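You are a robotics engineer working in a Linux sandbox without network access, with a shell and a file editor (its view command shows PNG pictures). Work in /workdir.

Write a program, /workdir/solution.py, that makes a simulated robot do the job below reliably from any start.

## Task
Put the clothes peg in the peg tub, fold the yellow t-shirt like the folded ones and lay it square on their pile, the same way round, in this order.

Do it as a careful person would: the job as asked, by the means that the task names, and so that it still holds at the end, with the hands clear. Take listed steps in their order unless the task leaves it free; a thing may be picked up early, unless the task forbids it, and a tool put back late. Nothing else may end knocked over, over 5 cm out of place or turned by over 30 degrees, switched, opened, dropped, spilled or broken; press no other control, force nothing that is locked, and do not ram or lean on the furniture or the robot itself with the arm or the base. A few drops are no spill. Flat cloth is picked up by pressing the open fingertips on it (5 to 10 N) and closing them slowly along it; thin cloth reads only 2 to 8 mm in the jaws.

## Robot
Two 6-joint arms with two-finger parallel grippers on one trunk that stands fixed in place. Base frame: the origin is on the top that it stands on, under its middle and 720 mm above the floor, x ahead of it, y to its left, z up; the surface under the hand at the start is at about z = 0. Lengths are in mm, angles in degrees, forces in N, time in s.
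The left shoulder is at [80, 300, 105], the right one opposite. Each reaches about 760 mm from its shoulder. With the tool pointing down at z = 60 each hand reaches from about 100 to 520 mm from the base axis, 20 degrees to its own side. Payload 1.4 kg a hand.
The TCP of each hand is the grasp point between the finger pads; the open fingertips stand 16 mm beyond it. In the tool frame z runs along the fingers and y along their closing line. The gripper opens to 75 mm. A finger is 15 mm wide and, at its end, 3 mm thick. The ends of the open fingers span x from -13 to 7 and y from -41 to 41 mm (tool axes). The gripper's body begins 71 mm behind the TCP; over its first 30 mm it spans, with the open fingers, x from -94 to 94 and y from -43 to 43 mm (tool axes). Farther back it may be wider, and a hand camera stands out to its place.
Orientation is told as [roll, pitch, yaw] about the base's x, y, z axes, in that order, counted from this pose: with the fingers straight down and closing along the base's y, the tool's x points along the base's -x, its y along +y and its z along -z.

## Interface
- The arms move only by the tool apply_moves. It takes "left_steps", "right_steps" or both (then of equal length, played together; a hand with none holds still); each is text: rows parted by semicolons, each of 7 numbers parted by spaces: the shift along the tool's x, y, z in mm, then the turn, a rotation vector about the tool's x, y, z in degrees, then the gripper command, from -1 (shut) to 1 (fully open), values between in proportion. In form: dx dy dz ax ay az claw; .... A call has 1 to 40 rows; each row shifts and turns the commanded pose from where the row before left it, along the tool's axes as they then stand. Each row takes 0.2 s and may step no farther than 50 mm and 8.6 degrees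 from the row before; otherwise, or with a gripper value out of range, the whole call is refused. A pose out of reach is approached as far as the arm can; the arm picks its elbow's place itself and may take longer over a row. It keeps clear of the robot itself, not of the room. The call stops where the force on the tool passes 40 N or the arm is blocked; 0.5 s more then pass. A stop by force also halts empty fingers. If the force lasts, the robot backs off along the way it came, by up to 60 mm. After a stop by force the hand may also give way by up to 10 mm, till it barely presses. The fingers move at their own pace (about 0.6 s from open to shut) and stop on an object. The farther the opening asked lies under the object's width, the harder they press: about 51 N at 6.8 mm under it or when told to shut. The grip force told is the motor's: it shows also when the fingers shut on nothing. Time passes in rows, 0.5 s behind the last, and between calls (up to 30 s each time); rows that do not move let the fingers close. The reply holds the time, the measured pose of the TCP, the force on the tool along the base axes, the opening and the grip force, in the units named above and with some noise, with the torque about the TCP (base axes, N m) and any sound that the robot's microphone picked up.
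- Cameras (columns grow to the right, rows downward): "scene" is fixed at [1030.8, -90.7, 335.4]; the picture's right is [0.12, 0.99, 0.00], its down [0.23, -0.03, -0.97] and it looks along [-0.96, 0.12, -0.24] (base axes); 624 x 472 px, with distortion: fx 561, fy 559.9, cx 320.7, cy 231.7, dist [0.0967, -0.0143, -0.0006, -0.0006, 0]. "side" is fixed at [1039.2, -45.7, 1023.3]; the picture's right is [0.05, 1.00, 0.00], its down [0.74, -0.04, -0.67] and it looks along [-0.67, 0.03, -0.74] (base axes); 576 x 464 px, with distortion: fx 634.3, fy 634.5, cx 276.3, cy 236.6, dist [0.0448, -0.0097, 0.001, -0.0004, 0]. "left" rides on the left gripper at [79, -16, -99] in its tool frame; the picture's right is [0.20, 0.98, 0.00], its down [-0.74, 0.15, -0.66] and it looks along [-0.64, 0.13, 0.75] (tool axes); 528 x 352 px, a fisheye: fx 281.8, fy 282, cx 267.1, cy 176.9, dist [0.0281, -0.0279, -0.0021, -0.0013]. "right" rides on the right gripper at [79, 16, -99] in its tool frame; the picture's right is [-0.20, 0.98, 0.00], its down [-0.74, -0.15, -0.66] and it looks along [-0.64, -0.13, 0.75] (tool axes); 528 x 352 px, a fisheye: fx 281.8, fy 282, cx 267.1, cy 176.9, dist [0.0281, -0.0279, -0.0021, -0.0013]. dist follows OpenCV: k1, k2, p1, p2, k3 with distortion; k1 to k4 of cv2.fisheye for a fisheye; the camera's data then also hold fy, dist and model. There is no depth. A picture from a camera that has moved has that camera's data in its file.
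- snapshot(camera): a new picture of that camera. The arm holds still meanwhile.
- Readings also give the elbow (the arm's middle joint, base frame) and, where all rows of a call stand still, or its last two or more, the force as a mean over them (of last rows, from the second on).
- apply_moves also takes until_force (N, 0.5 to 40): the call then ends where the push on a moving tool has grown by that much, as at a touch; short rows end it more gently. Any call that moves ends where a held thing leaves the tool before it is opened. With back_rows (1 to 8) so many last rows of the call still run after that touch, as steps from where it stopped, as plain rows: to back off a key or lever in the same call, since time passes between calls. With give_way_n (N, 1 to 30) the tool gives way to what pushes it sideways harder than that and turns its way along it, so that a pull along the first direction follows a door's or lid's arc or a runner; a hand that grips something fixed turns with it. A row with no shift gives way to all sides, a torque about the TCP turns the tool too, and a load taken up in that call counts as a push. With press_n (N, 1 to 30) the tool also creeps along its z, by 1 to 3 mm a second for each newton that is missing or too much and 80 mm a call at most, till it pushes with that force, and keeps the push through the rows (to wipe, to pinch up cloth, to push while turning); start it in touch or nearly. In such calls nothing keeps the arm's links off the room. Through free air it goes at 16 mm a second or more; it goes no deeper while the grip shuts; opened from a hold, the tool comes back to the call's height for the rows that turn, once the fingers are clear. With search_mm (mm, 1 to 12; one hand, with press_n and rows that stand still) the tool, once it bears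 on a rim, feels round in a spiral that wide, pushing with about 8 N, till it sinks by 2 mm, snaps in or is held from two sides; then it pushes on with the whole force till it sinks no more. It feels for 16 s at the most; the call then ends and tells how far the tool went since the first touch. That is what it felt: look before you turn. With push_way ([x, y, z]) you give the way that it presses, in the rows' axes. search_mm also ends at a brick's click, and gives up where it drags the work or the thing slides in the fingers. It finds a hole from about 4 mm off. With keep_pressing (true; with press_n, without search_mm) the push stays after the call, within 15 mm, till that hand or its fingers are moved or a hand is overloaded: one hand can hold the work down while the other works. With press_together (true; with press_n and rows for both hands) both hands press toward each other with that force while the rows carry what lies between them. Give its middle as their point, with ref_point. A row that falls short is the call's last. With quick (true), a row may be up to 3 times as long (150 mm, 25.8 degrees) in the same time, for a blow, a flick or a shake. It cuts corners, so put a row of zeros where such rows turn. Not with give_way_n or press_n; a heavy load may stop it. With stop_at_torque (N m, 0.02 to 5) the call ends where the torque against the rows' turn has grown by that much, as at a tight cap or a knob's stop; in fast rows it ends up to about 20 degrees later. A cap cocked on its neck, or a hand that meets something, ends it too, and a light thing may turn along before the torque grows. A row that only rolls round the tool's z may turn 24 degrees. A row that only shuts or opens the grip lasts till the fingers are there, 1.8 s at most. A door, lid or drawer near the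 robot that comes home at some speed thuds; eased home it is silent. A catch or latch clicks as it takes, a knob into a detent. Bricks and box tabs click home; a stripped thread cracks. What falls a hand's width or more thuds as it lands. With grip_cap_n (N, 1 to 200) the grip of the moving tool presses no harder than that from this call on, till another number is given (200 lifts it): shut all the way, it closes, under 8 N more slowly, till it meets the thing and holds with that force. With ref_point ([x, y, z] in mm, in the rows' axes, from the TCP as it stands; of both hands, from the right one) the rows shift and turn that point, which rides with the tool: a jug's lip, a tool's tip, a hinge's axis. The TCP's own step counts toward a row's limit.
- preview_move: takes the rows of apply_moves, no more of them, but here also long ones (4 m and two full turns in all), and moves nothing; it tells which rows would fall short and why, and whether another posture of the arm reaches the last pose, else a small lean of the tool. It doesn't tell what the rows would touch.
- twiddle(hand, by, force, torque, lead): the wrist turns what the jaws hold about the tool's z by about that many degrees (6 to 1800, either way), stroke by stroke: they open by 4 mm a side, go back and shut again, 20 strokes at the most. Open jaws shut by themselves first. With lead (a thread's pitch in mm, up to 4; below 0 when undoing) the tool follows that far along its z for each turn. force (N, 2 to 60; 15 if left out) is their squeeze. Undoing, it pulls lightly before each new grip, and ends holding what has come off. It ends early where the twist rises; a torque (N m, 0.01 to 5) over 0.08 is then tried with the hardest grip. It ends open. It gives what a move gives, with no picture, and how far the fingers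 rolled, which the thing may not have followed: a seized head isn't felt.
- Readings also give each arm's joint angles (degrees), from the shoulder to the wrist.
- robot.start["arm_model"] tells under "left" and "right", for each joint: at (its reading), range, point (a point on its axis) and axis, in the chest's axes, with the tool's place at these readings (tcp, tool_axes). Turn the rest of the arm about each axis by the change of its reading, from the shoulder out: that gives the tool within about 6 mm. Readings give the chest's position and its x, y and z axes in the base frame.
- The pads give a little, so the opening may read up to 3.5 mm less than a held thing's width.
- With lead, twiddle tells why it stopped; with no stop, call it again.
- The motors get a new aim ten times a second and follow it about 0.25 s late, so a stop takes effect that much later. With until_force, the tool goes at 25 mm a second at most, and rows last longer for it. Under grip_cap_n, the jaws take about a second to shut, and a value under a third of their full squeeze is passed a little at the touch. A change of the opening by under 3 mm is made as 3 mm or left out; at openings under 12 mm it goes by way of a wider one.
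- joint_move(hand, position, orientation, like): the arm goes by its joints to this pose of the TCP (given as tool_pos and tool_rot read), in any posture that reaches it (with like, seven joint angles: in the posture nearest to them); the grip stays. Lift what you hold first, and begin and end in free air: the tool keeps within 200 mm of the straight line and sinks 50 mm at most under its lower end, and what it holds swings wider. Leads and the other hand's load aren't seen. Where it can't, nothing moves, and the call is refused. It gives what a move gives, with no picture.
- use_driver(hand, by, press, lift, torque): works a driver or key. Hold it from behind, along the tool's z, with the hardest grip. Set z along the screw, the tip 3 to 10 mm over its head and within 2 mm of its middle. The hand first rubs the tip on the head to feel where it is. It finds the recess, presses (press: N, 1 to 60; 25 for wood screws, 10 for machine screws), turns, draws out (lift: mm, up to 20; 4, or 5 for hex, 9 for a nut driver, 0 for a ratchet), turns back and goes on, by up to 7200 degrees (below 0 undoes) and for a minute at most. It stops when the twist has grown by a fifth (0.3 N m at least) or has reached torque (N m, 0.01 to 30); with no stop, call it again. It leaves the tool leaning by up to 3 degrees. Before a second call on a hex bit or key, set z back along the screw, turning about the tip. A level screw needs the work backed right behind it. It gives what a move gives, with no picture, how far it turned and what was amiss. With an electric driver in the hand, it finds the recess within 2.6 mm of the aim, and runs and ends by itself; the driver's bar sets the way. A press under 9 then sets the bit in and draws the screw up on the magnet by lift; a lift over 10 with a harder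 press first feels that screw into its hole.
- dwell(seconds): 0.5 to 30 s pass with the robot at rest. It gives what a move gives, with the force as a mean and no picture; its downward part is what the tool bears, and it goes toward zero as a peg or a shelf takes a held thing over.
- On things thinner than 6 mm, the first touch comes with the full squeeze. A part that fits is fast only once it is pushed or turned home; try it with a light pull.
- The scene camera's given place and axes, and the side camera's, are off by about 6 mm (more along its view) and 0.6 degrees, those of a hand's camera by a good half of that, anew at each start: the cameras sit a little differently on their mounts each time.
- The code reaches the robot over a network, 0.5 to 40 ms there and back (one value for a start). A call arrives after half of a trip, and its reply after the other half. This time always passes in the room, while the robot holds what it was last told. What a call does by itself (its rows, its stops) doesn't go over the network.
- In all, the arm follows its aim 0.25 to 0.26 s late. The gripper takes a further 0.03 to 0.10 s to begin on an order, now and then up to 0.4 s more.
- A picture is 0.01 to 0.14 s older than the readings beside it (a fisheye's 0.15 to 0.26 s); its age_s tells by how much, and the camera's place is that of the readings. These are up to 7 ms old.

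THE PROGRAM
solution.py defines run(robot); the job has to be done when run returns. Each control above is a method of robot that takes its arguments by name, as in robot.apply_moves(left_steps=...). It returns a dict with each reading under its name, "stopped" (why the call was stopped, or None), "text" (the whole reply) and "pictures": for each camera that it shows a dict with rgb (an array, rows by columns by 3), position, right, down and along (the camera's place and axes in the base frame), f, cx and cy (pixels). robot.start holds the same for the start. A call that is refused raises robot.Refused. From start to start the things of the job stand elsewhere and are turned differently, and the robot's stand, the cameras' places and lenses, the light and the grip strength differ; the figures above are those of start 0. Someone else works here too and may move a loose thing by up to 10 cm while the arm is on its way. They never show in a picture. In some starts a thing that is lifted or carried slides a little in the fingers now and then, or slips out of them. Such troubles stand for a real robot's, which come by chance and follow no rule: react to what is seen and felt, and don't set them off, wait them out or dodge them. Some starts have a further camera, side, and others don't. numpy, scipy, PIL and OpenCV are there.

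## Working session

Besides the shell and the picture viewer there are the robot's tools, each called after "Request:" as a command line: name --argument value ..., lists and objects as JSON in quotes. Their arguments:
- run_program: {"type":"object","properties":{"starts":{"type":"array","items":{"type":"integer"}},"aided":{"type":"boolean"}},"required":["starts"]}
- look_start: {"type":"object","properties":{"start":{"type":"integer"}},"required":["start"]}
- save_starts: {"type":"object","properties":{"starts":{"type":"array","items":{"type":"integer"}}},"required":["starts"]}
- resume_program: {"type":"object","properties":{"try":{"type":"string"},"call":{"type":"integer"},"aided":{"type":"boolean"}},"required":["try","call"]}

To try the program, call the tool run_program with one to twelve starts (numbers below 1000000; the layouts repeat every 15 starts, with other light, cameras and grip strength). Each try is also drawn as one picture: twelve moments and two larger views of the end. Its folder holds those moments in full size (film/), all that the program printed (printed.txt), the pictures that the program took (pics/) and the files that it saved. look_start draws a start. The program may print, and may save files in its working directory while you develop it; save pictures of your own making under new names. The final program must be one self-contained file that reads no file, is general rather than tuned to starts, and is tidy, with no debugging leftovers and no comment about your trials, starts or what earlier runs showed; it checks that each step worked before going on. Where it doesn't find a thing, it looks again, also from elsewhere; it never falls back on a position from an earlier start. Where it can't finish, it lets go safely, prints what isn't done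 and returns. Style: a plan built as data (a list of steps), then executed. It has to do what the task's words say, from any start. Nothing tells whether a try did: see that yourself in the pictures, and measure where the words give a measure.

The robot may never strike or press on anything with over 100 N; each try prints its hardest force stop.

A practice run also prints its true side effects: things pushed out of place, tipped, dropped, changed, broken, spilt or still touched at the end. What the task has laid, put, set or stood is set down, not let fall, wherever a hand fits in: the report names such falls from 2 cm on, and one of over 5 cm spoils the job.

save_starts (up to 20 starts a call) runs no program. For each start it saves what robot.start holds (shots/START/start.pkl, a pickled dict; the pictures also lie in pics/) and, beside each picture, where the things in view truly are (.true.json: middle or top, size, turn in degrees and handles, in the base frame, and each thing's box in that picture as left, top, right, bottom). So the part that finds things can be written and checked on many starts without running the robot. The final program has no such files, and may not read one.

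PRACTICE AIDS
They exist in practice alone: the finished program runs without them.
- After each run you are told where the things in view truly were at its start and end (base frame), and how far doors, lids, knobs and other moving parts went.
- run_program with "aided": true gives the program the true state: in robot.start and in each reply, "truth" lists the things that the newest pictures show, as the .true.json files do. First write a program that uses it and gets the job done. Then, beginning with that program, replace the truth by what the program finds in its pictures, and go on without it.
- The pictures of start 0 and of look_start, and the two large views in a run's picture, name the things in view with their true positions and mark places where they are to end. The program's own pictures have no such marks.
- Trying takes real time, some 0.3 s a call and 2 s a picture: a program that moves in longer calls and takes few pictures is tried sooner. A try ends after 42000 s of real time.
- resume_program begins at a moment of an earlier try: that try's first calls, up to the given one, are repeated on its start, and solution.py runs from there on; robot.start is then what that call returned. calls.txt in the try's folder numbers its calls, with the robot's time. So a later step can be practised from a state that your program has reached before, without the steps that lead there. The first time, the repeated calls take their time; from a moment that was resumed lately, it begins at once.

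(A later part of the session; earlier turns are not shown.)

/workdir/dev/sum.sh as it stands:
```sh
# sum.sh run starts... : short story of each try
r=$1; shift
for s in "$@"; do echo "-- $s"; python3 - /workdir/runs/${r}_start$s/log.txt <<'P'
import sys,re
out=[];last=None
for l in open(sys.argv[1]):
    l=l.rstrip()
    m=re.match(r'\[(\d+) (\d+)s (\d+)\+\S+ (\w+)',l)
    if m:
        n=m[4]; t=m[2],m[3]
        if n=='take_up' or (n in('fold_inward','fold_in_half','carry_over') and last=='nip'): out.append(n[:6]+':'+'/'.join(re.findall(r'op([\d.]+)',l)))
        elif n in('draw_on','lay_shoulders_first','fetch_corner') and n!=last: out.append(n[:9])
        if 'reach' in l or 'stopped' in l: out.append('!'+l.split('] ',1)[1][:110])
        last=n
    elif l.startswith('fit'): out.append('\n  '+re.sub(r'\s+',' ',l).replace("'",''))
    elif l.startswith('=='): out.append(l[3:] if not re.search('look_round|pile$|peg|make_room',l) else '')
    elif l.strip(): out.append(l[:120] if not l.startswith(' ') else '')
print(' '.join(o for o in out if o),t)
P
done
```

Request:
run_program --starts '[90,91,92,93,94,95,96,97,98,100,102,104]' --aided true

```text
start 90: the program ran to its end; ended at 170 s after 139 calls; force stops 0; side effects: none; picture: runs/042_start90/film.png
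truly, at the start (base frame, mm): clothes peg middle [438.0, -93.0, 9.0], turned 17.0 degrees; tub top [285.0, -222.0, 4.0], turned 76.0 degrees; yellow t-shirt middle [300.0, 235.0, 26.0], its own corners (two of the hem, then the upper outer ends) [[351.0, 266.0, 6.0], [332.0, 216.0, 2.0], [285.0, 267.0, 1.0], [324.0, 91.0, 7.0]], the middle of its top edge [266.0, 191.0, 2.0], 21% lying open; peg tub middle [285.0, -222.0, 25.0], turned 76.0 degrees; price sign middle [363.0, -535.0, 48.0], turned 90.0 degrees; coin plate middle [415.0, -535.0, 38.0], turned 90.0 degrees; parts block middle [383.0, -535.0, 24.0], turned 90.0 degrees; centre rod middle [310.0, -535.0, 70.0], turned 90.0 degrees; chute plate middle [475.0, -535.0, 35.0], turned 90.0 degrees; dosing wheel middle [213.0, -535.0, 21.0], turned 90.0 degrees; folded yellow t-shirt middle [216.0, 572.0, 31.0], turned 102.0 degrees; folded yellow t-shirt middle [222.0, 584.0, 52.0], turned 101.0 degrees; folded yellow t-shirt middle [220.0, 579.0, 10.0], turned 99.0 degrees; coin box middle [392.0, -661.0, 51.0], turned 105.0 degrees; domed lid middle [248.0, -665.0, 24.0], turned 90.0 degrees
truly, at the end (base frame, mm): clothes peg middle [480.0, -297.0, 13.0], turned 1.0 degrees; tub top [478.0, -295.0, 4.0], turned 90.0 degrees; yellow t-shirt middle [276.0, 6.0, 5.0], its own corners (two of the hem, then the upper outer ends) [[559.0, 125.0, 8.0], [478.0, -208.0, 10.0], [127.0, -218.0, 1.0], [203.0, 196.0, 3.0]], the middle of its top edge [74.0, 57.0, 2.0], 89% lying open; peg tub middle [478.0, -295.0, 25.0], turned 90.0 degrees; centre rod middle [310.0, -535.0, 70.0], turned 90.0 degrees; price sign middle [363.0, -535.0, 48.0], turned 90.0 degrees
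truly, parts that move: window handle turns from 0 (shut) to 90 (open) degrees: 0 at the start, 0 to 0 on the way, 0 at the end
Trying again: the cloth lies too close to the tub or the pile.
Trying again: the cloth lies too close to the tub or the pile.
Trying again: the cloth lies too close to the tub or the pile.

start 91: the program ran to its end; ended at 262 s after 208 calls; force stops 0; side effects: st tee is still touched; picture: runs/042_start91/film.png
truly, at the start (base frame, mm): clothes peg middle [396.0, -100.0, 9.0], turned 107.0 degrees; tub top [283.0, -115.0, 4.0], turned -83.0 degrees; yellow t-shirt middle [275.0, 207.0, 26.0], its own corners (two of the hem, then the upper outer ends) [[329.0, 232.0, 6.0], [304.0, 184.0, 2.0], [264.0, 240.0, 1.0], [281.0, 61.0, 7.0]], the middle of its top edge [236.0, 167.0, 2.0], 20% lying open; peg tub middle [283.0, -115.0, 25.0], turned -83.0 degrees; folded yellow t-shirt middle [253.0, 509.0, 31.0], turned 116.0 degrees; folded yellow t-shirt middle [256.0, 515.0, 52.0], turned 115.0 degrees; folded yellow t-shirt middle [255.0, 517.0, 10.0], turned 113.0 degrees; chute plate middle [425.0, -585.0, 35.0], turned 90.0 degrees; coin plate middle [365.0, -585.0, 38.0], turned 90.0 degrees; price sign middle [313.0, -585.0, 48.0], turned 90.0 degrees; parts block middle [333.0, -585.0, 24.0], turned 90.0 degrees; centre rod middle [260.0, -585.0, 70.0], turned 90.0 degrees; dosing wheel middle [163.0, -585.0, 21.0], turned 90.0 degrees; coin box middle [342.0, -711.0, 51.0], turned 105.0 degrees
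truly, at the end (base frame, mm): clothes peg middle [433.0, -348.0, 13.0], turned -3.0 degrees; tub top [430.0, -351.0, 4.0], turned -90.0 degrees; yellow t-shirt middle [271.0, -8.0, 12.0], its own corners (two of the hem, then the upper outer ends) [[452.0, 97.0, 10.0], [439.0, -76.0, 30.0], [189.0, -1.0, 25.0], [163.0, -40.0, 16.0]], the middle of its top edge [68.0, 5.0, 2.0], 43% lying open; peg tub middle [430.0, -351.0, 25.0], turned -90.0 degrees; folded yellow t-shirt middle [253.0, 509.0, 31.0], turned 116.0 degrees; folded yellow t-shirt middle [256.0, 515.0, 52.0], turned 115.0 degrees; folded yellow t-shirt middle [255.0, 517.0, 10.0], turned 113.0 degrees

start 92: the program ran to its end; ended at 215 s after 163 calls; force stops 0; side effects: none; picture: runs/042_start92/film.png
truly, at the start (base frame, mm): clothes peg middle [441.0, -139.0, 9.0], turned -84.0 degrees; tub top [193.0, -6.0, 4.0], turned 173.0 degrees; yellow t-shirt middle [290.0, 246.0, 26.0], its own corners (two of the hem, then the upper outer ends) [[342.0, 276.0, 6.0], [322.0, 226.0, 2.0], [276.0, 278.0, 1.0], [310.0, 102.0, 7.0]], the middle of its top edge [255.0, 203.0, 2.0], 20% lying open; price sign middle [363.0, -535.0, 48.0], turned 90.0 degrees; coin plate middle [415.0, -535.0, 38.0], turned 90.0 degrees; parts block middle [383.0, -535.0, 24.0], turned 90.0 degrees; chute plate middle [475.0, -535.0, 35.0], turned 90.0 degrees; centre rod middle [310.0, -535.0, 70.0], turned 90.0 degrees; folded yellow t-shirt middle [237.0, 533.0, 52.0], turned 70.0 degrees; folded yellow t-shirt middle [232.0, 532.0, 31.0], turned 71.0 degrees; folded yellow t-shirt middle [239.0, 534.0, 10.0], turned 68.0 degrees; dosing wheel middle [213.0, -535.0, 21.0], turned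 90.0 degrees; peg tub middle [193.0, -6.0, 25.0], turned 173.0 degrees; coin box middle [392.0, -661.0, 51.0], turned 105.0 degrees; domed lid middle [248.0, -665.0, 24.0], turned 90.0 degrees
truly, at the end (base frame, mm): clothes peg middle [485.0, -293.0, 13.0], turned -92.0 degrees; tub top [484.0, -298.0, 4.0], turned 180.0 degrees; yellow t-shirt middle [403.0, 10.0, 12.0], its own corners (two of the hem, then the upper outer ends) [[428.0, -90.0, 2.0], [476.0, -91.0, 40.0], [273.0, -185.0, 7.0], [371.0, 243.0, 3.0]], the middle of its top edge [255.0, 88.0, 2.0], 54% lying open; peg tub middle [484.0, -298.0, 25.0], turned 180.0 degrees; centre rod middle [310.0, -535.0, 70.0], turned 90.0 degrees; price sign middle [363.0, -535.0, 48.0], turned 90.0 degrees; folded yellow t-shirt middle [237.0, 533.0, 52.0], turned 70.0 degrees
truly, parts that move: window handle turns from 0 (shut) to 90 (open) degrees: 0 at the start, 0 to 0 on the way, 0 at the end

start 93: the program ran to its end; ended at 285 s after 228 calls; force stops 0; side effects: none; picture: runs/042_start93/film.png
truly, at the start (base frame, mm): clothes peg middle [292.0, -249.0, 9.0], turned -141.0 degrees; tub top [304.0, -72.0, 4.0], turned 103.0 degrees; yellow t-shirt middle [313.0, 272.0, 26.0], its own corners (two of the hem, then the upper outer ends) [[365.0, 302.0, 6.0], [345.0, 252.0, 2.0], [300.0, 304.0, 1.0], [333.0, 128.0, 7.0]], the middle of its top edge [278.0, 229.0, 2.0], 20% lying open; price sign middle [363.0, -535.0, 48.0], turned 90.0 degrees; coin plate middle [415.0, -535.0, 38.0], turned 90.0 degrees; parts block middle [383.0, -535.0, 24.0], turned 90.0 degrees; chute plate middle [475.0, -535.0, 35.0], turned 90.0 degrees; centre rod middle [310.0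, -535.0, 70.0], turned 90.0 degrees; peg tub middle [304.0, -72.0, 25.0], turned 103.0 degrees; folded yellow t-shirt middle [198.0, 532.0, 52.0], turned 85.0 degrees; folded yellow t-shirt middle [194.0, 530.0, 31.0], turned 86.0 degrees; dosing wheel middle [213.0, -535.0, 21.0], turned 90.0 degrees; folded yellow t-shirt middle [200.0, 538.0, 10.0], turned 83.0 degrees; coin box middle [392.0, -661.0, 51.0], turned 105.0 degrees; domed lid middle [248.0, -665.0, 24.0], turned 90.0 degrees
truly, at the end (base frame, mm): clothes peg middle [482.0, -299.0, 13.0], turned 179.0 degrees; tub top [483.0, -297.0, 4.0], turned 90.0 degrees; yellow t-shirt middle [220.0, 440.0, 51.0], its own corners (two of the hem, then the upper outer ends) [[129.0, 401.0, 4.0], [124.0, 476.0, 67.0], [240.0, 410.0, 43.0], [240.0, 403.0, 65.0]], the middle of its top edge [211.0, 300.0, 2.0], 26% lying open; peg tub middle [483.0, -297.0, 25.0], turned 90.0 degrees; centre rod middle [310.0, -535.0, 70.0], turned 90.0 degrees; price sign middle [363.0, -535.0, 48.0], turned 90.0 degrees
truly, parts that move: window handle turns from 0 (shut) to 90 (open) degrees: 0 at the start, 0 to 0 on the way, 0 at the end

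start 94: the program ran to its end; ended at 259 s after 206 calls; force stops 0; side effects: none; picture: runs/042_start94/film.png
truly, at the start (base frame, mm): clothes peg middle [330.0, -42.0, 9.0], turned 71.0 degrees; tub top [459.0, -180.0, 4.0], turned 176.0 degrees; yellow t-shirt middle [303.0, 218.0, 26.0], its own corners (two of the hem, then the upper outer ends) [[353.0, 251.0, 6.0], [335.0, 200.0, 2.0], [287.0, 249.0, 1.0], [331.0, 75.0, 7.0]], the middle of its top edge [270.0, 173.0, 2.0], 20% lying open; peg tub middle [459.0, -180.0, 25.0], turned 176.0 degrees; price sign middle [363.0, -535.0, 48.0], turned 90.0 degrees; coin plate middle [415.0, -535.0, 38.0], turned 90.0 degrees; parts block middle [383.0, -535.0, 24.0], turned 90.0 degrees; chute plate middle [475.0, -535.0, 35.0], turned 90.0 degrees; centre rod middle [310.0, -535.0, 70.0], turned 90.0 degrees; dosing wheel middle [213.0, -535.0, 21.0], turned 90.0 degrees; folded yellow t-shirt middle [244.0, 624.0, 52.0], turned 60.0 degrees; folded yellow t-shirt middle [238.0, 619.0, 31.0], turned 61.0 degrees; coin box middle [392.0, -661.0, 51.0], turned 105.0 degrees; folded yellow t-shirt middle [246.0, 622.0, 10.0], turned 58.0 degrees; domed lid middle [248.0, -665.0, 24.0], turned 90.0 degrees
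truly, at the end (base frame, mm): clothes peg middle [482.0, -297.0, 13.0], turned -4.0 degrees; tub top [484.0, -299.0, 4.0], turned 180.0 degrees; yellow t-shirt middle [274.0, 552.0, 52.0], its own corners (two of the hem, then the upper outer ends) [[159.0, 566.0, 18.0], [172.0, 631.0, 64.0], [283.0, 506.0, 40.0], [269.0, 487.0, 61.0]], the middle of its top edge [241.0, 421.0, 2.0], 27% lying open; peg tub middle [484.0, -299.0, 25.0], turned 180.0 degrees; centre rod middle [310.0, -535.0, 70.0], turned 90.0 degrees; price sign middle [363.0, -535.0, 48.0], turned 90.0 degrees
truly, parts that move: window handle turns from 0 (shut) to 90 (open) degrees: 0 at the start, 0 to 0 on the way, 0 at the end

start 95: the program ran to its end; ended at 166 s after 137 calls; force stops 0; side effects: none; picture: runs/042_start95/film.png
truly, at the start (base frame, mm): clothes peg middle [381.0, -64.0, 9.0], turned -85.0 degrees; tub top [251.0, -104.0, 4.0], turned -49.0 degrees; yellow t-shirt middle [300.0, 264.0, 26.0], its own corners (two of the hem, then the upper outer ends) [[357.0, 282.0, 6.0], [326.0, 238.0, 2.0], [294.0, 299.0, 1.0], [287.0, 119.0, 7.0]], the middle of its top edge [256.0, 230.0, 2.0], 20% lying open; price sign middle [363.0, -535.0, 48.0], turned 90.0 degrees; coin plate middle [415.0, -535.0, 38.0], turned 90.0 degrees; parts block middle [383.0, -535.0, 24.0], turned 90.0 degrees; centre rod middle [310.0, -535.0, 70.0], turned 90.0 degrees; peg tub middle [251.0, -104.0, 25.0], turned -49.0 degrees; chute plate middle [475.0, -535.0, 35.0], turned 90.0 degrees; dosing wheel middle [213.0, -535.0, 21.0], turned 90.0 degrees; folded yellow t-shirt middle [211.0, 564.0, 31.0], turned 121.0 degrees; folded yellow t-shirt middle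 [213.0, 570.0, 52.0], turned 120.0 degrees; folded yellow t-shirt middle [213.0, 572.0, 10.0], turned 118.0 degrees; coin box middle [392.0, -661.0, 51.0], turned 105.0 degrees; domed lid middle [248.0, -665.0, 24.0], turned 90.0 degrees
truly, at the end (base frame, mm): clothes peg middle [489.0, -298.0, 13.0], turned -179.0 degrees; tub top [485.0, -295.0, 4.0], turned -90.0 degrees; yellow t-shirt middle [281.0, -1.0, 4.0], its own corners (two of the hem, then the upper outer ends) [[551.0, 128.0, 8.0], [503.0, -209.0, 5.0], [166.0, -239.0, 1.0], [205.0, 249.0, 8.0]], the middle of its top edge [68.0, 25.0, 2.0], 95% lying open; peg tub middle [485.0, -295.0, 25.0], turned -90.0 degrees; centre rod middle [310.0, -535.0, 70.0], turned 90.0 degrees; price sign middle [363.0, -535.0, 48.0], turned 90.0 degrees
truly, parts that move: window handle turns from 0 (shut) to 90 (open) degrees: 0 at the start, 0 to 0 on the way, 0 at the end
Trying again: the cloth lies too close to the tub or the pile.
Trying again: the cloth lies too close to the tub or the pile.
Trying again: the cloth lies too close to the tub or the pile.

start 96: the program ran to its end; ended at 253 s after 203 calls; force stops 0; side effects: none; picture: runs/042_start96/film.png
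truly, at the start (base frame, mm): clothes peg middle [397.0, -127.0, 9.0], turned 177.0 degrees; tub top [140.0, -86.0, 4.0], turned 65.0 degrees; yellow t-shirt middle [302.0, 233.0, 26.0], its own corners (two of the hem, then the upper outer ends) [[361.0, 239.0, 6.0], [322.0, 202.0, 2.0], [302.0, 268.0, 1.0], [260.0, 93.0, 7.0]], the middle of its top edge [252.0, 208.0, 2.0], 20% lying open; price sign middle [363.0, -535.0, 48.0], turned 90.0 degrees; coin plate middle [415.0, -535.0, 38.0], turned 90.0 degrees; folded yellow t-shirt middle [315.0, 529.0, 52.0], turned 81.0 degrees; folded yellow t-shirt middle [311.0, 531.0, 31.0], turned 82.0 degrees; parts block middle [383.0, -535.0, 24.0], turned 90.0 degrees; centre rod middle [310.0, -535.0, 70.0], turned 90.0 degrees; chute plate middle [475.0, -535.0, 35.0], turned 90.0 degrees; folded yellow t-shirt middle [317.0, 538.0, 10.0], turned 80.0 degrees; dosing wheel middle [213.0, -535.0, 21.0], turned 90.0 degrees; peg tub middle [140.0, -86.0, 25.0], turned 65.0 degrees; coin box middle [392.0, -661.0, 51.0], turned 105.0 degrees; domed lid middle [248.0, -665.0, 24.0], turned 90.0 degrees
truly, at the end (base frame, mm): clothes peg middle [484.0, -301.0, 13.0], turned -92.0 degrees; tub top [485.0, -297.0, 4.0], turned 89.0 degrees; yellow t-shirt middle [297.0, 411.0, 44.0], its own corners (two of the hem, then the upper outer ends) [[182.0, 343.0, 2.0], [232.0, 423.0, 60.0], [330.0, 388.0, 15.0], [316.0, 370.0, 25.0]], the middle of its top edge [221.0, 298.0, 16.0], 21% lying open; peg tub middle [485.0, -297.0, 25.0], turned 89.0 degrees; centre rod middle [310.0, -535.0, 70.0], turned 90.0 degrees; price sign middle [363.0, -535.0, 48.0], turned 90.0 degrees; folded yellow t-shirt middle [311.0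, 531.0, 31.0], turned 83.0 degrees; folded yellow t-shirt middle [317.0, 543.0, 52.0], turned 83.0 degrees
truly, parts that move: window handle turns from 0 (shut) to 90 (open) degrees: 0 at the start, 0 to 0 on the way, 0 at the end

start 97: the program ran to its end; ended at 208 s after 164 calls; force stops 0; side effects: none; picture: runs/042_start97/film.png
truly, at the start (base frame, mm): clothes peg middle [348.0, -465.0, 9.0], turned -73.0 degrees; tub top [266.0, -316.0, 4.0], turned 75.0 degrees; yellow t-shirt middle [206.0, -28.0, 26.0], its own corners (two of the hem, then the upper outer ends) [[264.0, -13.0, 6.0], [231.0, -56.0, 2.0], [201.0, 6.0, 1.0], [188.0, -173.0, 7.0]], the middle of its top edge [161.0, -61.0, 2.0], 20% lying open; folded yellow t-shirt middle [285.0, 341.0, 52.0], turned 65.0 degrees; folded yellow t-shirt middle [280.0, 337.0, 31.0], turned 66.0 degrees; folded yellow t-shirt middle [287.0, 339.0, 10.0], turned 64.0 degrees; centre rod middle [260.0, -785.0, 70.0], turned 90.0 degrees; dosing wheel middle [163.0, -785.0, 21.0], turned 90.0 degrees; price sign middle [313.0, -785.0, 48.0], turned 90.0 degrees; parts block middle [333.0, -785.0, 24.0], turned 90.0 degrees; coin plate middle [365.0, -785.0, 38.0], turned 90.0 degrees; chute plate middle [425.0, -785.0, 35.0], turned 90.0 degrees; domed lid middle [198.0, -915.0, 24.0], turned 90.0 degrees; peg tub middle [266.0, -316.0, 25.0], turned 75.0 degrees; coin box middle [342.0, -911.0, 51.0], turned 105.0 degrees
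truly, at the end (base frame, mm): clothes peg middle [431.0, -554.0, 13.0], turned 1.0 degrees; tub top [430.0, -556.0, 4.0], turned 90.0 degrees; yellow t-shirt middle [433.0, -167.0, 13.0], its own corners (two of the hem, then the upper outer ends) [[416.0, -229.0, 1.0], [476.0, -331.0, 2.0], [393.0, -354.0, 1.0], [388.0, 112.0, 12.0]], the middle of its top edge [336.0, -149.0, 2.0], 43% lying open; folded yellow t-shirt middle [285.0, 341.0, 52.0], turned 65.0 degrees; folded yellow t-shirt middle [280.0, 337.0, 31.0], turned 66.0 degrees; folded yellow t-shirt middle [287.0, 339.0, 10.0], turned 64.0 degrees
truly, parts that move: window handle turns from 0 (shut) to 90 (open) degrees: 0 at the start, 0 to 0 on the way, 0 at the end
Trying again: the cloth lies too close to the tub or the pile.

start 98: the program ran to its end; ended at 288 s after 225 calls; force stops 0; side effects: none; picture: runs/042_start98/film.png
truly, at the start (base frame, mm): clothes peg middle [486.0, -260.0, 9.0], turned 110.0 degrees; tub top [327.0, -165.0, 4.0], turned 27.0 degrees; yellow t-shirt middle [279.0, 263.0, 26.0], its own corners (two of the hem, then the upper outer ends) [[337.0, 276.0, 6.0], [303.0, 234.0, 2.0], [275.0, 297.0, 1.0], [254.0, 119.0, 7.0]], the middle of its top edge [232.0, 232.0, 2.0], 21% lying open; peg tub middle [327.0, -165.0, 25.0], turned 27.0 degrees; price sign middle [363.0, -535.0, 48.0], turned 90.0 degrees; coin plate middle [415.0, -535.0, 38.0], turned 90.0 degrees; parts block middle [383.0, -535.0, 24.0], turned 90.0 degrees; chute plate middle [475.0, -535.0, 35.0], turned 90.0 degrees; centre rod middle [310.0, -535.0, 70.0], turned 90.0 degrees; folded yellow t-shirt middle [264.0, 559.0, 52.0], turned 65.0 degrees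; folded yellow t-shirt middle [259.0, 555.0, 31.0], turned 67.0 degrees; folded yellow t-shirt middle [266.0, 557.0, 10.0], turned 64.0 degrees; dosing wheel middle [213.0, -535.0, 21.0], turned 90.0 degrees; coin box middle [392.0, -661.0, 51.0], turned 105.0 degrees; domed lid middle [248.0, -665.0, 24.0], turned 90.0 degrees
truly, at the end (base frame, mm): clothes peg middle [481.0, -300.0, 13.0], turned 180.0 degrees; tub top [484.0, -298.0, 4.0], turned 1.0 degrees; yellow t-shirt middle [248.0, 460.0, 44.0], its own corners (two of the hem, then the upper outer ends) [[141.0, 447.0, 6.0], [226.0, 495.0, 67.0], [252.0, 425.0, 46.0], [244.0, 392.0, 31.0]], the middle of its top edge [176.0, 359.0, 2.0], 22% lying open; peg tub middle [484.0, -298.0, 25.0], turned 1.0 degrees; centre rod middle [310.0, -535.0, 70.0], turned 90.0 degrees; price sign middle [363.0, -535.0, 48.0], turned 90.0 degrees
truly, parts that move: window handle turns from 0 (shut) to 90 (open) degrees: 0 at the start, 0 to 0 on the way, 0 at the end

start 100: the program ran to its end; ended at 131 s after 107 calls; force stops 0; side effects: st tee on the floor; picture: runs/042_start100/film.png
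truly, at the start (base frame, mm): clothes peg middle [374.0, -14.0, 9.0], turned 114.0 degrees; tub top [228.0, -201.0, 4.0], turned 34.0 degrees; yellow t-shirt middle [216.0, 217.0, 26.0], its own corners (two of the hem, then the upper outer ends) [[264.0, 251.0, 6.0], [249.0, 200.0, 2.0], [199.0, 247.0, 1.0], [250.0, 75.0, 7.0]], the middle of its top edge [185.0, 170.0, 2.0], 20% lying open; peg tub middle [228.0, -201.0, 25.0], turned 34.0 degrees; chute plate middle [375.0, -535.0, 35.0], turned 90.0 degrees; coin plate middle [315.0, -535.0, 38.0], turned 90.0 degrees; parts block middle [283.0, -535.0, 24.0], turned 90.0 degrees; price sign middle [263.0, -535.0, 48.0], turned 90.0 degrees; centre rod middle [210.0, -535.0, 70.0], turned 90.0 degrees; dosing wheel middle [113.0, -535.0, 21.0], turned 90.0 degrees; coin box middle [292.0, -661.0, 51.0], turned 105.0 degrees; folded yellow t-shirt middle [173.0, 626.0, 31.0], turned 88.0 degrees; folded yellow t-shirt middle [177.0, 630.0, 52.0], turned 87.0 degrees; folded yellow t-shirt middle [179.0, 634.0, 10.0], turned 86.0 degrees
truly, at the end (base frame, mm): clothes peg middle [382.0, -306.0, 13.0], turned -3.0 degrees; tub top [382.0, -305.0, 4.0], turned 0.0 degrees; yellow t-shirt middle [443.0, 34.0, -708.0], its own corners (two of the hem, then the upper outer ends) [[449.0, 321.0, -710.0], [331.0, 62.0, -718.0], [444.0, -202.0, -718.0], [418.0, 54.0, -696.0]], the middle of its top edge [515.0, -102.0, -709.0], 41% lying open; peg tub middle [382.0, -305.0, 25.0], turned 0.0 degrees; price sign middle [263.0, -535.0, 48.0], turned 90.0 degrees; coin plate middle [315.0, -535.0, 38.0], turned 90.0 degrees; chute plate middle [375.0, -535.0, 35.0], turned 90.0 degrees

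start 102: the program ran to its end; ended at 285 s after 229 calls; force stops 0; side effects: none; picture: runs/042_start102/film.png
truly, at the start (base frame, mm): clothes peg middle [420.0, -144.0, 9.0], turned -140.0 degrees; tub top [239.0, -137.0, 4.0], turned 77.0 degrees; yellow t-shirt middle [257.0, 174.0, 26.0], its own corners (two of the hem, then the upper outer ends) [[303.0, 212.0, 6.0], [292.0, 160.0, 2.0], [238.0, 203.0, 1.0], [302.0, 35.0, 7.0]], the middle of its top edge [230.0, 126.0, 2.0], 20% lying open; peg tub middle [239.0, -137.0, 25.0], turned 77.0 degrees; price sign middle [363.0, -535.0, 48.0], turned 90.0 degrees; coin plate middle [415.0, -535.0, 38.0], turned 90.0 degrees; parts block middle [383.0, -535.0, 24.0], turned 90.0 degrees; centre rod middle [310.0, -535.0, 70.0], turned 90.0 degrees; chute plate middle [475.0, -535.0, 35.0], turned 90.0 degrees; dosing wheel middle [213.0, -535.0, 21.0], turned 90.0 degrees; folded yellow t-shirt middle [204.0, 546.0, 31.0], turned 112.0 degrees; folded yellow t-shirt middle [208.0, 552.0, 52.0], turned 111.0 degrees; folded yellow t-shirt middle [207.0, 551.0, 10.0], turned 109.0 degrees; coin box middle [392.0, -661.0, 51.0], turned 105.0 degrees; domed lid middle [248.0, -665.0, 24.0], turned 90.0 degrees
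truly, at the end (base frame, mm): clothes peg middle [481.0, -309.0, 13.0], turned -93.0 degrees; tub top [479.0, -307.0, 4.0], turned 90.0 degrees; yellow t-shirt middle [240.0, 505.0, 70.0], its own corners (two of the hem, then the upper outer ends) [[157.0, 411.0, 34.0], [151.0, 457.0, 79.0], [227.0, 527.0, 68.0], [269.0, 446.0, 48.0]], the middle of its top edge [157.0, 411.0, 50.0], 22% lying open; peg tub middle [479.0, -307.0, 25.0], turned 90.0 degrees; centre rod middle [310.0, -535.0, 70.0], turned 90.0 degrees; price sign middle [363.0, -535.0, 48.0], turned 90.0 degrees
truly, parts that move: window handle turns from 0 (shut) to 90 (open) degrees: 0 at the start, 0 to 0 on the way, 0 at the end

start 104: the program ran to its end; ended at 276 s after 220 calls; force stops 0; side effects: st tee is still touched; picture: runs/042_start104/film.png
truly, at the start (base frame, mm): clothes peg middle [390.0, -262.0, 9.0], turned -143.0 degrees; tub top [250.0, -352.0, 4.0], turned -83.0 degrees; yellow t-shirt middle [203.0, -73.0, 26.0], its own corners (two of the hem, then the upper outer ends) [[261.0, -60.0, 6.0], [227.0, -102.0, 2.0], [199.0, -39.0, 1.0], [180.0, -218.0, 7.0]], the middle of its top edge [157.0, -105.0, 2.0], 20% lying open; folded yellow t-shirt middle [323.0, 239.0, 52.0], turned 94.0 degrees; folded yellow t-shirt middle [316.0, 229.0, 31.0], turned 96.0 degrees; folded yellow t-shirt middle [320.0, 238.0, 10.0], turned 93.0 degrees; peg tub middle [250.0, -352.0, 25.0], turned -83.0 degrees
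truly, at the end (base frame, mm): clothes peg middle [442.0, -550.0, 13.0], turned 179.0 degrees; tub top [438.0, -551.0, 4.0], turned -89.0 degrees; yellow t-shirt middle [321.0, -184.0, 35.0], its own corners (two of the hem, then the upper outer ends) [[228.0, -113.0, 9.0], [279.0, -155.0, 80.0], [299.0, -199.0, 22.0], [323.0, -231.0, 10.0]], the middle of its top edge [202.0, -206.0, 2.0], 20% lying open; folded yellow t-shirt middle [323.0, 239.0, 52.0], turned 94.0 degrees; folded yellow t-shirt middle [316.0, 229.0, 31.0], turned 96.0 degrees; folded yellow t-shirt middle [320.0, 238.0, 10.0], turned 93.0 degrees
```

```bash
cd /workdir; bash dev/sum.sh 042 90 91 92 93 94 95 96 97 98 100 102 104 | sed 's/take_u://g; s/fold_i://g; s/ face / f/; s/Traceback (most recent call last)://' | cut -c1-420
```

```text
-- 90
spread_shirt 
  fit [403,224] 167 0.29 f1 [0.9 0.4 0. 0. 0. 0. ] hem None 2.7 1.8 draw_on 
  fit [212,45] -16 0.28 f1 [0. 0.9 0. 0.1 0.2 0.4] hem ([492,15], 173, 341) 2.0/2.7 lay_shoul 
  fit [218,-17] -4 0.4 f1 [0.8 0.8 0. 0.2 0.6 0.1] hem None 1.4/2.7 draw_on 
  fit [60,57] -10 0.47 f1 [0.8 0.4 0.7 0.4 0.1 0.7] hem ([513,-34], 167, 353) RECOVER the cloth lies too close to the tub or the pile 
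  fit [60,56] -10 0.46 f1 [0.8 0.4 0.7 0.4 0.1 0.7] hem ([516,-33], 167, 350) RECOVER the cloth lies too close to the tub or the pile 
  fit [58,54] -11 0.47 f1 [0.9 0.3 0.8 0.7 0.1 0.6] hem ([517,-35], 167, 351) RECOVER the cloth lies too close to the tub or the pile 
  fit [59,54] -11 0.47 f1 [0.9 0.3 0.8 0.7 0.1 0.6] hem ([517,-35], 167, 351) FAILED  SystemError: enough ('1398', '170')
-- 91
spread_shirt 
  fit [380,183] 160 0.27 f1 [0.9 0.3 0. 0. 0. 0. ] hem None 2.6 3.6 draw_on 
  fit [202,31] 12 0.26 f1 [1. 0.1 0. 0. 0.3 0.2] hem ([413,-3], 174, 328) 2.6/2.6 lay_shoul 
  fit [203,19] -11 0.44 f1 [0.9 0.1 0. 0.3 0.8 0.5] hem ([246,-90], 11, 346) 2.6/2.6 draw_on 
  fit [57,8] -6 0.48 f1 [1. 0.3 0.6 0.7 0.8 0.2] hem ([498,-43], -179, 354) 2.3/2.3 lay_shoul 
  fit [222,38] -12 0.54 f1 [0.9 0.9 0. 0.2 0.6 0.6] hem None 2.0/2.6 draw_on 
  fit [59,1] -1 0.61 f1 [1. 0.9 0.8 0.8 0.9 0.6] hem ([500,-6], 179, 344) fold_sides 2.6 2.6 3.0 3.3 fetch_hem FAILED  <run_path>.Trouble: the left hand caught no cloth ('2590', '262')
-- 92
spread_shirt 
  fit [395,235] 166 0.27 f1 [0.9 0.3 0. 0. 0. 0. ] hem None 2.4 4.8 draw_on 
  fit [193,4] -14 0.26 f1 [0.1 0.9 0. 0.1 0.2 0.3] hem ([472,-16], 173, 339) 2.0/3.1 lay_shoul 
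  fit [230,-38] 1 0.37 f1 [0.8 0.7 0. 0. 0.5 0.2] hem None 2.4/2.4 draw_on 
  fit [76,96] -12 0.46 f1 [1. 0.6 0.7 0.8 0.3 0.8] hem ([536,7], 169, 345) 3.4/2.4 lay_shoul 
  fit [245,-2] 6 0.36 f1 [0.9 0.5 0. 0.3 0.6 0.1] hem None 2.0/3.1 draw_on 
  fit [73,100] -17 0.54 f1 [0.9 0.3 0.8 0.8 0.5 0.7] hem ([525,-38], 163, 322) 1.7/2.7 lay_shoul 
  fit [245,97] -15 0.43 f1 [0.9 0.6 0. 0.2 0.3 0.9] hem None FAILED  SystemError: enough ('2157', '215')
-- 93
spread_shirt 
  fit [417,257] 165 0.26 f1 [0.9 0.1 0. 0. 0. 0. ] hem None 2.7 2.3 draw_on 
  fit [206,38] -22 0.28 f1 [0. 1. 0. 0. 0.2 0.3] hem ([471,-6], 171, 344) 2.3/2.3 lay_shoul 
  fit [209,35] -11 0.49 f1 [0.9 0.1 0. 0.4 0.9 0.6] hem ([249,-74], 10, 341) 1.9/2.7 draw_on 
  fit [65,22] -3 0.56 f1 [1. 0.9 0.6 0.4 0.4 1. ] hem ([539,-7], 176, 335) 3.0/2.3 lay_shoul 
  fit [230,62] -10 0.52 f1 [1. 0.5 0. 0.3 0.8 0.8] hem None 2.3/2.7 draw_on 
  fit [64,12] -2 0.62 f1 [1. 0.8 0.8 0.8 0.7 0.9] hem ([543,-3], 179, 330) fold_sides 2.7 3.8 1.5 3.8 fetch_hem fold_in_half 4.9/4.2 turn_over pack [286,6] 0 [232,284] fill 0.79 badge False pack [278,192] -45 [204,211] fill 0.75 badge False look ('2634', '285')
-- 94
spread_shirt 
  fit [406,212] 169 0.28 f1 [0.9 0.4 0. 0. 0. 0. ] hem None 2.4 3.9 draw_on 
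  fit [201,21] 8 0.28 f1 [0.9 0.3 0. 0. 0.2 0.2] hem ([460,-14], 175, 345) 2.2/3.0 lay_shoul 
  fit [215,26] -8 0.45 f1 [0.9 0.2 0. 0.3 0.8 0.7] hem ([254,-81], 11, 345) 1.8/2.5 draw_on 
  fit [59,18] -4 0.61 f1 [0.9 0.8 0.9 0.6 0.9 0.8] hem ([536,-15], 176, 335) fold_sides 1.8 3.6 3.0 4.2 fetch_hem fold_in_half 4.2/5.5 turn_over pack [253,9] -3 [233,266] fill 0.76 badge False pack [240,166] -41 [189,280] fill 0.6 badge False look ('2591', '259')
-- 95
spread_shirt 
  fit [396,225] 153 0.27 f1 [0.9 0.3 0. 0. 0. 0. ] hem None 2.8 2.4 draw_on 
  fit [211,44] -14 0.29 f1 [0.1 0.9 0. 0.1 0.1 0.4] hem ([491,21], 175, 339) 2.8/2.4 lay_shoul 
  fit [207,47] -12 0.42 f1 [0.7 0.1 0. 0.2 0.7 0.7] hem None 1.8/2.4 draw_on 
  fit [49,19] -7 0.56 f1 [1. 0.3 0.9 0.8 0.7 0.3] hem ([525,-37], 172, 342) RECOVER the cloth lies too close to the tub or the pile 
  fit [51,16] -6 0.57 f1 [1. 0.3 0.8 0.8 0.7 0.4] hem ([527,-37], 172, 342) RECOVER the cloth lies too close to the tub or the pile 
  fit [51,16] -6 0.57 f1 [1. 0.3 0.8 0.8 0.7 0.4] hem ([527,-37], 172, 342) RECOVER the cloth lies too close to the tub or the pile 
  fit [51,16] -6 0.57 f1 [1. 0.3 0.8 0.8 0.7 0.4] hem ([527,-35], 172, 341) FAILED  SystemError: enough ('1462', '166')
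-- 96
spread_shirt 
  fit [384,171] 140 0.26 f1 [0.8 0.4 0. 0. 0. 0. ] hem None 2.3 2.2 draw_on 
  fit [196,17] 9 0.25 f1 [0.9 0.2 0. 0. 0.2 0.2] hem ([481,-4], 180, 336) 3.3/2.8 lay_shoul 
  fit [262,72] -21 0.41 f1 [0.9 0.9 0. 0.2 0.1 0.9] hem None 3.1/2.2 draw_on 
  fit [57,-9] 2 0.52 f1 [0.9 1. 0.6 0.7 0.5 0.9] hem ([515,25], -172, 337) fold_sides 3.7 2.8 3.3 3.4 fetch_hem fold_in_half 3.4/2.6 turn_over pack [243,11] 4 [231,251] fill 0.78 badge False pack [243,223] -37 [230,146] fill 0.71 badge False look ('2448', '253')
-- 97
spread_shirt 
  fit [305,-66] 150 0.26 f1 [0.9 0.2 0. 0. 0. 0. ] hem None 2.6 fetch_cor 2.6 3.4 draw_on 
  fit [177,-135] 7 0.3 f1 [0.7 0.4 0.1 0. 0.3 0.2] hem ([363,-133], -178, 370) 4.2/2.6 lay_shoul 
  fit [248,-65] -10 0.46 f1 [0.8 1. 0. 0.2 0.4 0.9] hem None 1.8/1.8 draw_on 
  fit [118,-48] 0 0.53 f1 [0.9 0.9 0.5 0.4 0.9 0.6] hem ([497,-64], 180, 332) RECOVER the cloth lies too close to the tub or the pile 
  fit [118,-49] 0 0.52 f1 [0.9 0.9 0.4 0.4 0.9 0.6] hem ([494,-62], -180, 332) 2.6/1.8 draw_on 
  fit [116,-53] 0 0.48 f1 [1. 0.9 0.5 0.4 0.5 0.7] hem ([492,-61], -180, 338) 2.1/4.2 lay_shoul 
  fit [318,-160] 10 0.36 f1 [0.9 0.2 0. 0. 0.8 0.2] hem None FAILED  SystemError: enough ('2124', '208')
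-- 98
spread_shirt 
  fit [373,220] 149 0.26 f1 [0.9 0.3 0. 0. 0. 0. ] hem None 2.8 2.5 draw_on 
  fit [171,-67] 10 0.27 f1 [0.2 0.7 0.1 0.1 0.6 0.1] hem ([462,4], 174, 326) 2.8/3.1 lay_shoul 
  fit [237,55] -13 0.47 f1 [0.9 0.7 0. 0.2 0.6 0.9] hem None 2.2/2.5 draw_on 
  fit [64,14] -3 0.64 f1 [0.9 0.9 0.7 0.4 0.9 1. ] hem ([536,-16], 176, 341) 2.2/2.5 lay_shoul 
  fit [219,34] -10 0.55 f1 [0.9 0.5 0. 0.2 0.8 0.8] hem None 2.8/2.2 draw_on 
  fit [62,11] -3 0.61 f1 [1. 0.9 0.8 0.6 0.9 0.6] hem ([540,-17], 177, 335) fold_sides 2.2 3.7 2.8 4.0 fetch_hem fold_in_half 4.7/3.7 turn_over pack [238,-8] -1 [244,275] fill 0.77 badge False pack [252,200] -42 [198,172] fill 0.85 badge False look ('2740', '288')
-- 100
spread_shirt 
  fit [322,213] 171 0.26 f1 [0.9 0.2 0. 0. 0. 0. ] hem None 2.7 3.9 draw_on 
  fit [199,45] -17 0.29 f1 [0. 0.8 0. 0. 0.2 0.4] hem ([401,26], 173, 347) 3.5/2.7 lay_shoul FAILED  <run_path>.Trouble: the t-shirt isn't to be seen ('1167', '130')
-- 102
spread_shirt 
  fit [361,180] 175 0.28 f1 [0.9 0.3 0. 0. 0. 0. ] hem None 2.2 2.1 draw_on 
  fit [206,28] 7 0.26 f1 [0.9 0.2 0. 0. 0.1 0.2] hem ([465,-7], 174, 344) 2.4/2.9 lay_shoul 
  fit [221,33] -10 0.44 f1 [0.9 0.1 0. 0.3 0.8 0.6] hem ([262,-76], 10, 337) 2.4/2.7 draw_on 
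  fit [55,15] -6 0.54 f1 [1. 0.3 0.8 0.7 0.7 0.5] hem ([530,-30], 173, 343) 2.2/2.6 lay_shoul 
  fit [218,51] -14 0.45 f1 [0.7 0.4 0.1 0.3 0.8 0.7] hem None 1.9/2.6 draw_on 
  fit [64,19] -3 0.62 f1 [1. 0.9 0.9 0.7 0.9 0.8] hem ([532,-6], 176, 333) fold_sides 2.6 4.2 3.4 2.4 fetch_hem fold_in_half 2.1/2.9 turn_over pack [282,10] -4 [239,248] fill 0.75 badge False pack [305,231] -13 [205,201] fill 0.75 badge False look ('2716', '285')
-- 104
spread_shirt 
  fit [300,-114] 149 0.26 f1 [0.9 0.2 0. 0. 0. 0. ] hem None 2.4 fetch_cor 3.6 2.6 draw_on 
  fit [95,-180] 1 0.43 f1 [0.8 0.7 0.6 0.6 0.3 0.2] hem ([461,-170], -179, 344) 3.1/2.9 lay_shoul 
  fit [231,-150] -13 0.46 f1 [0.9 0.9 0. 0.2 0.6 0.9] hem None 2.4/2.7 draw_on !draw_on right hand out of reach, approached as far as the arm can: row 1 (row 1: the arm would meet the robot' 
  fit [125,-156] 0 0.53 f1 [0.9 0.7 0.5 0.6 0.6 0.9] hem ([493,-155], -179, 338) fold_sides 3.1 2.2 3.4 2.2 fetch_hem 2.7 3.4 fold_in_half 3.2/4.2 turn_over pack [322,-153] 0 [236,258] fill 0.84 badge False !turn_over right hand out of reach, approached as far as the arm can: row 1 (row 1: the arm would meet the othe FAILED lution.py", line 1664, in play <run_path>.Trouble: a move was cut short (out of reach) ('2722'
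```

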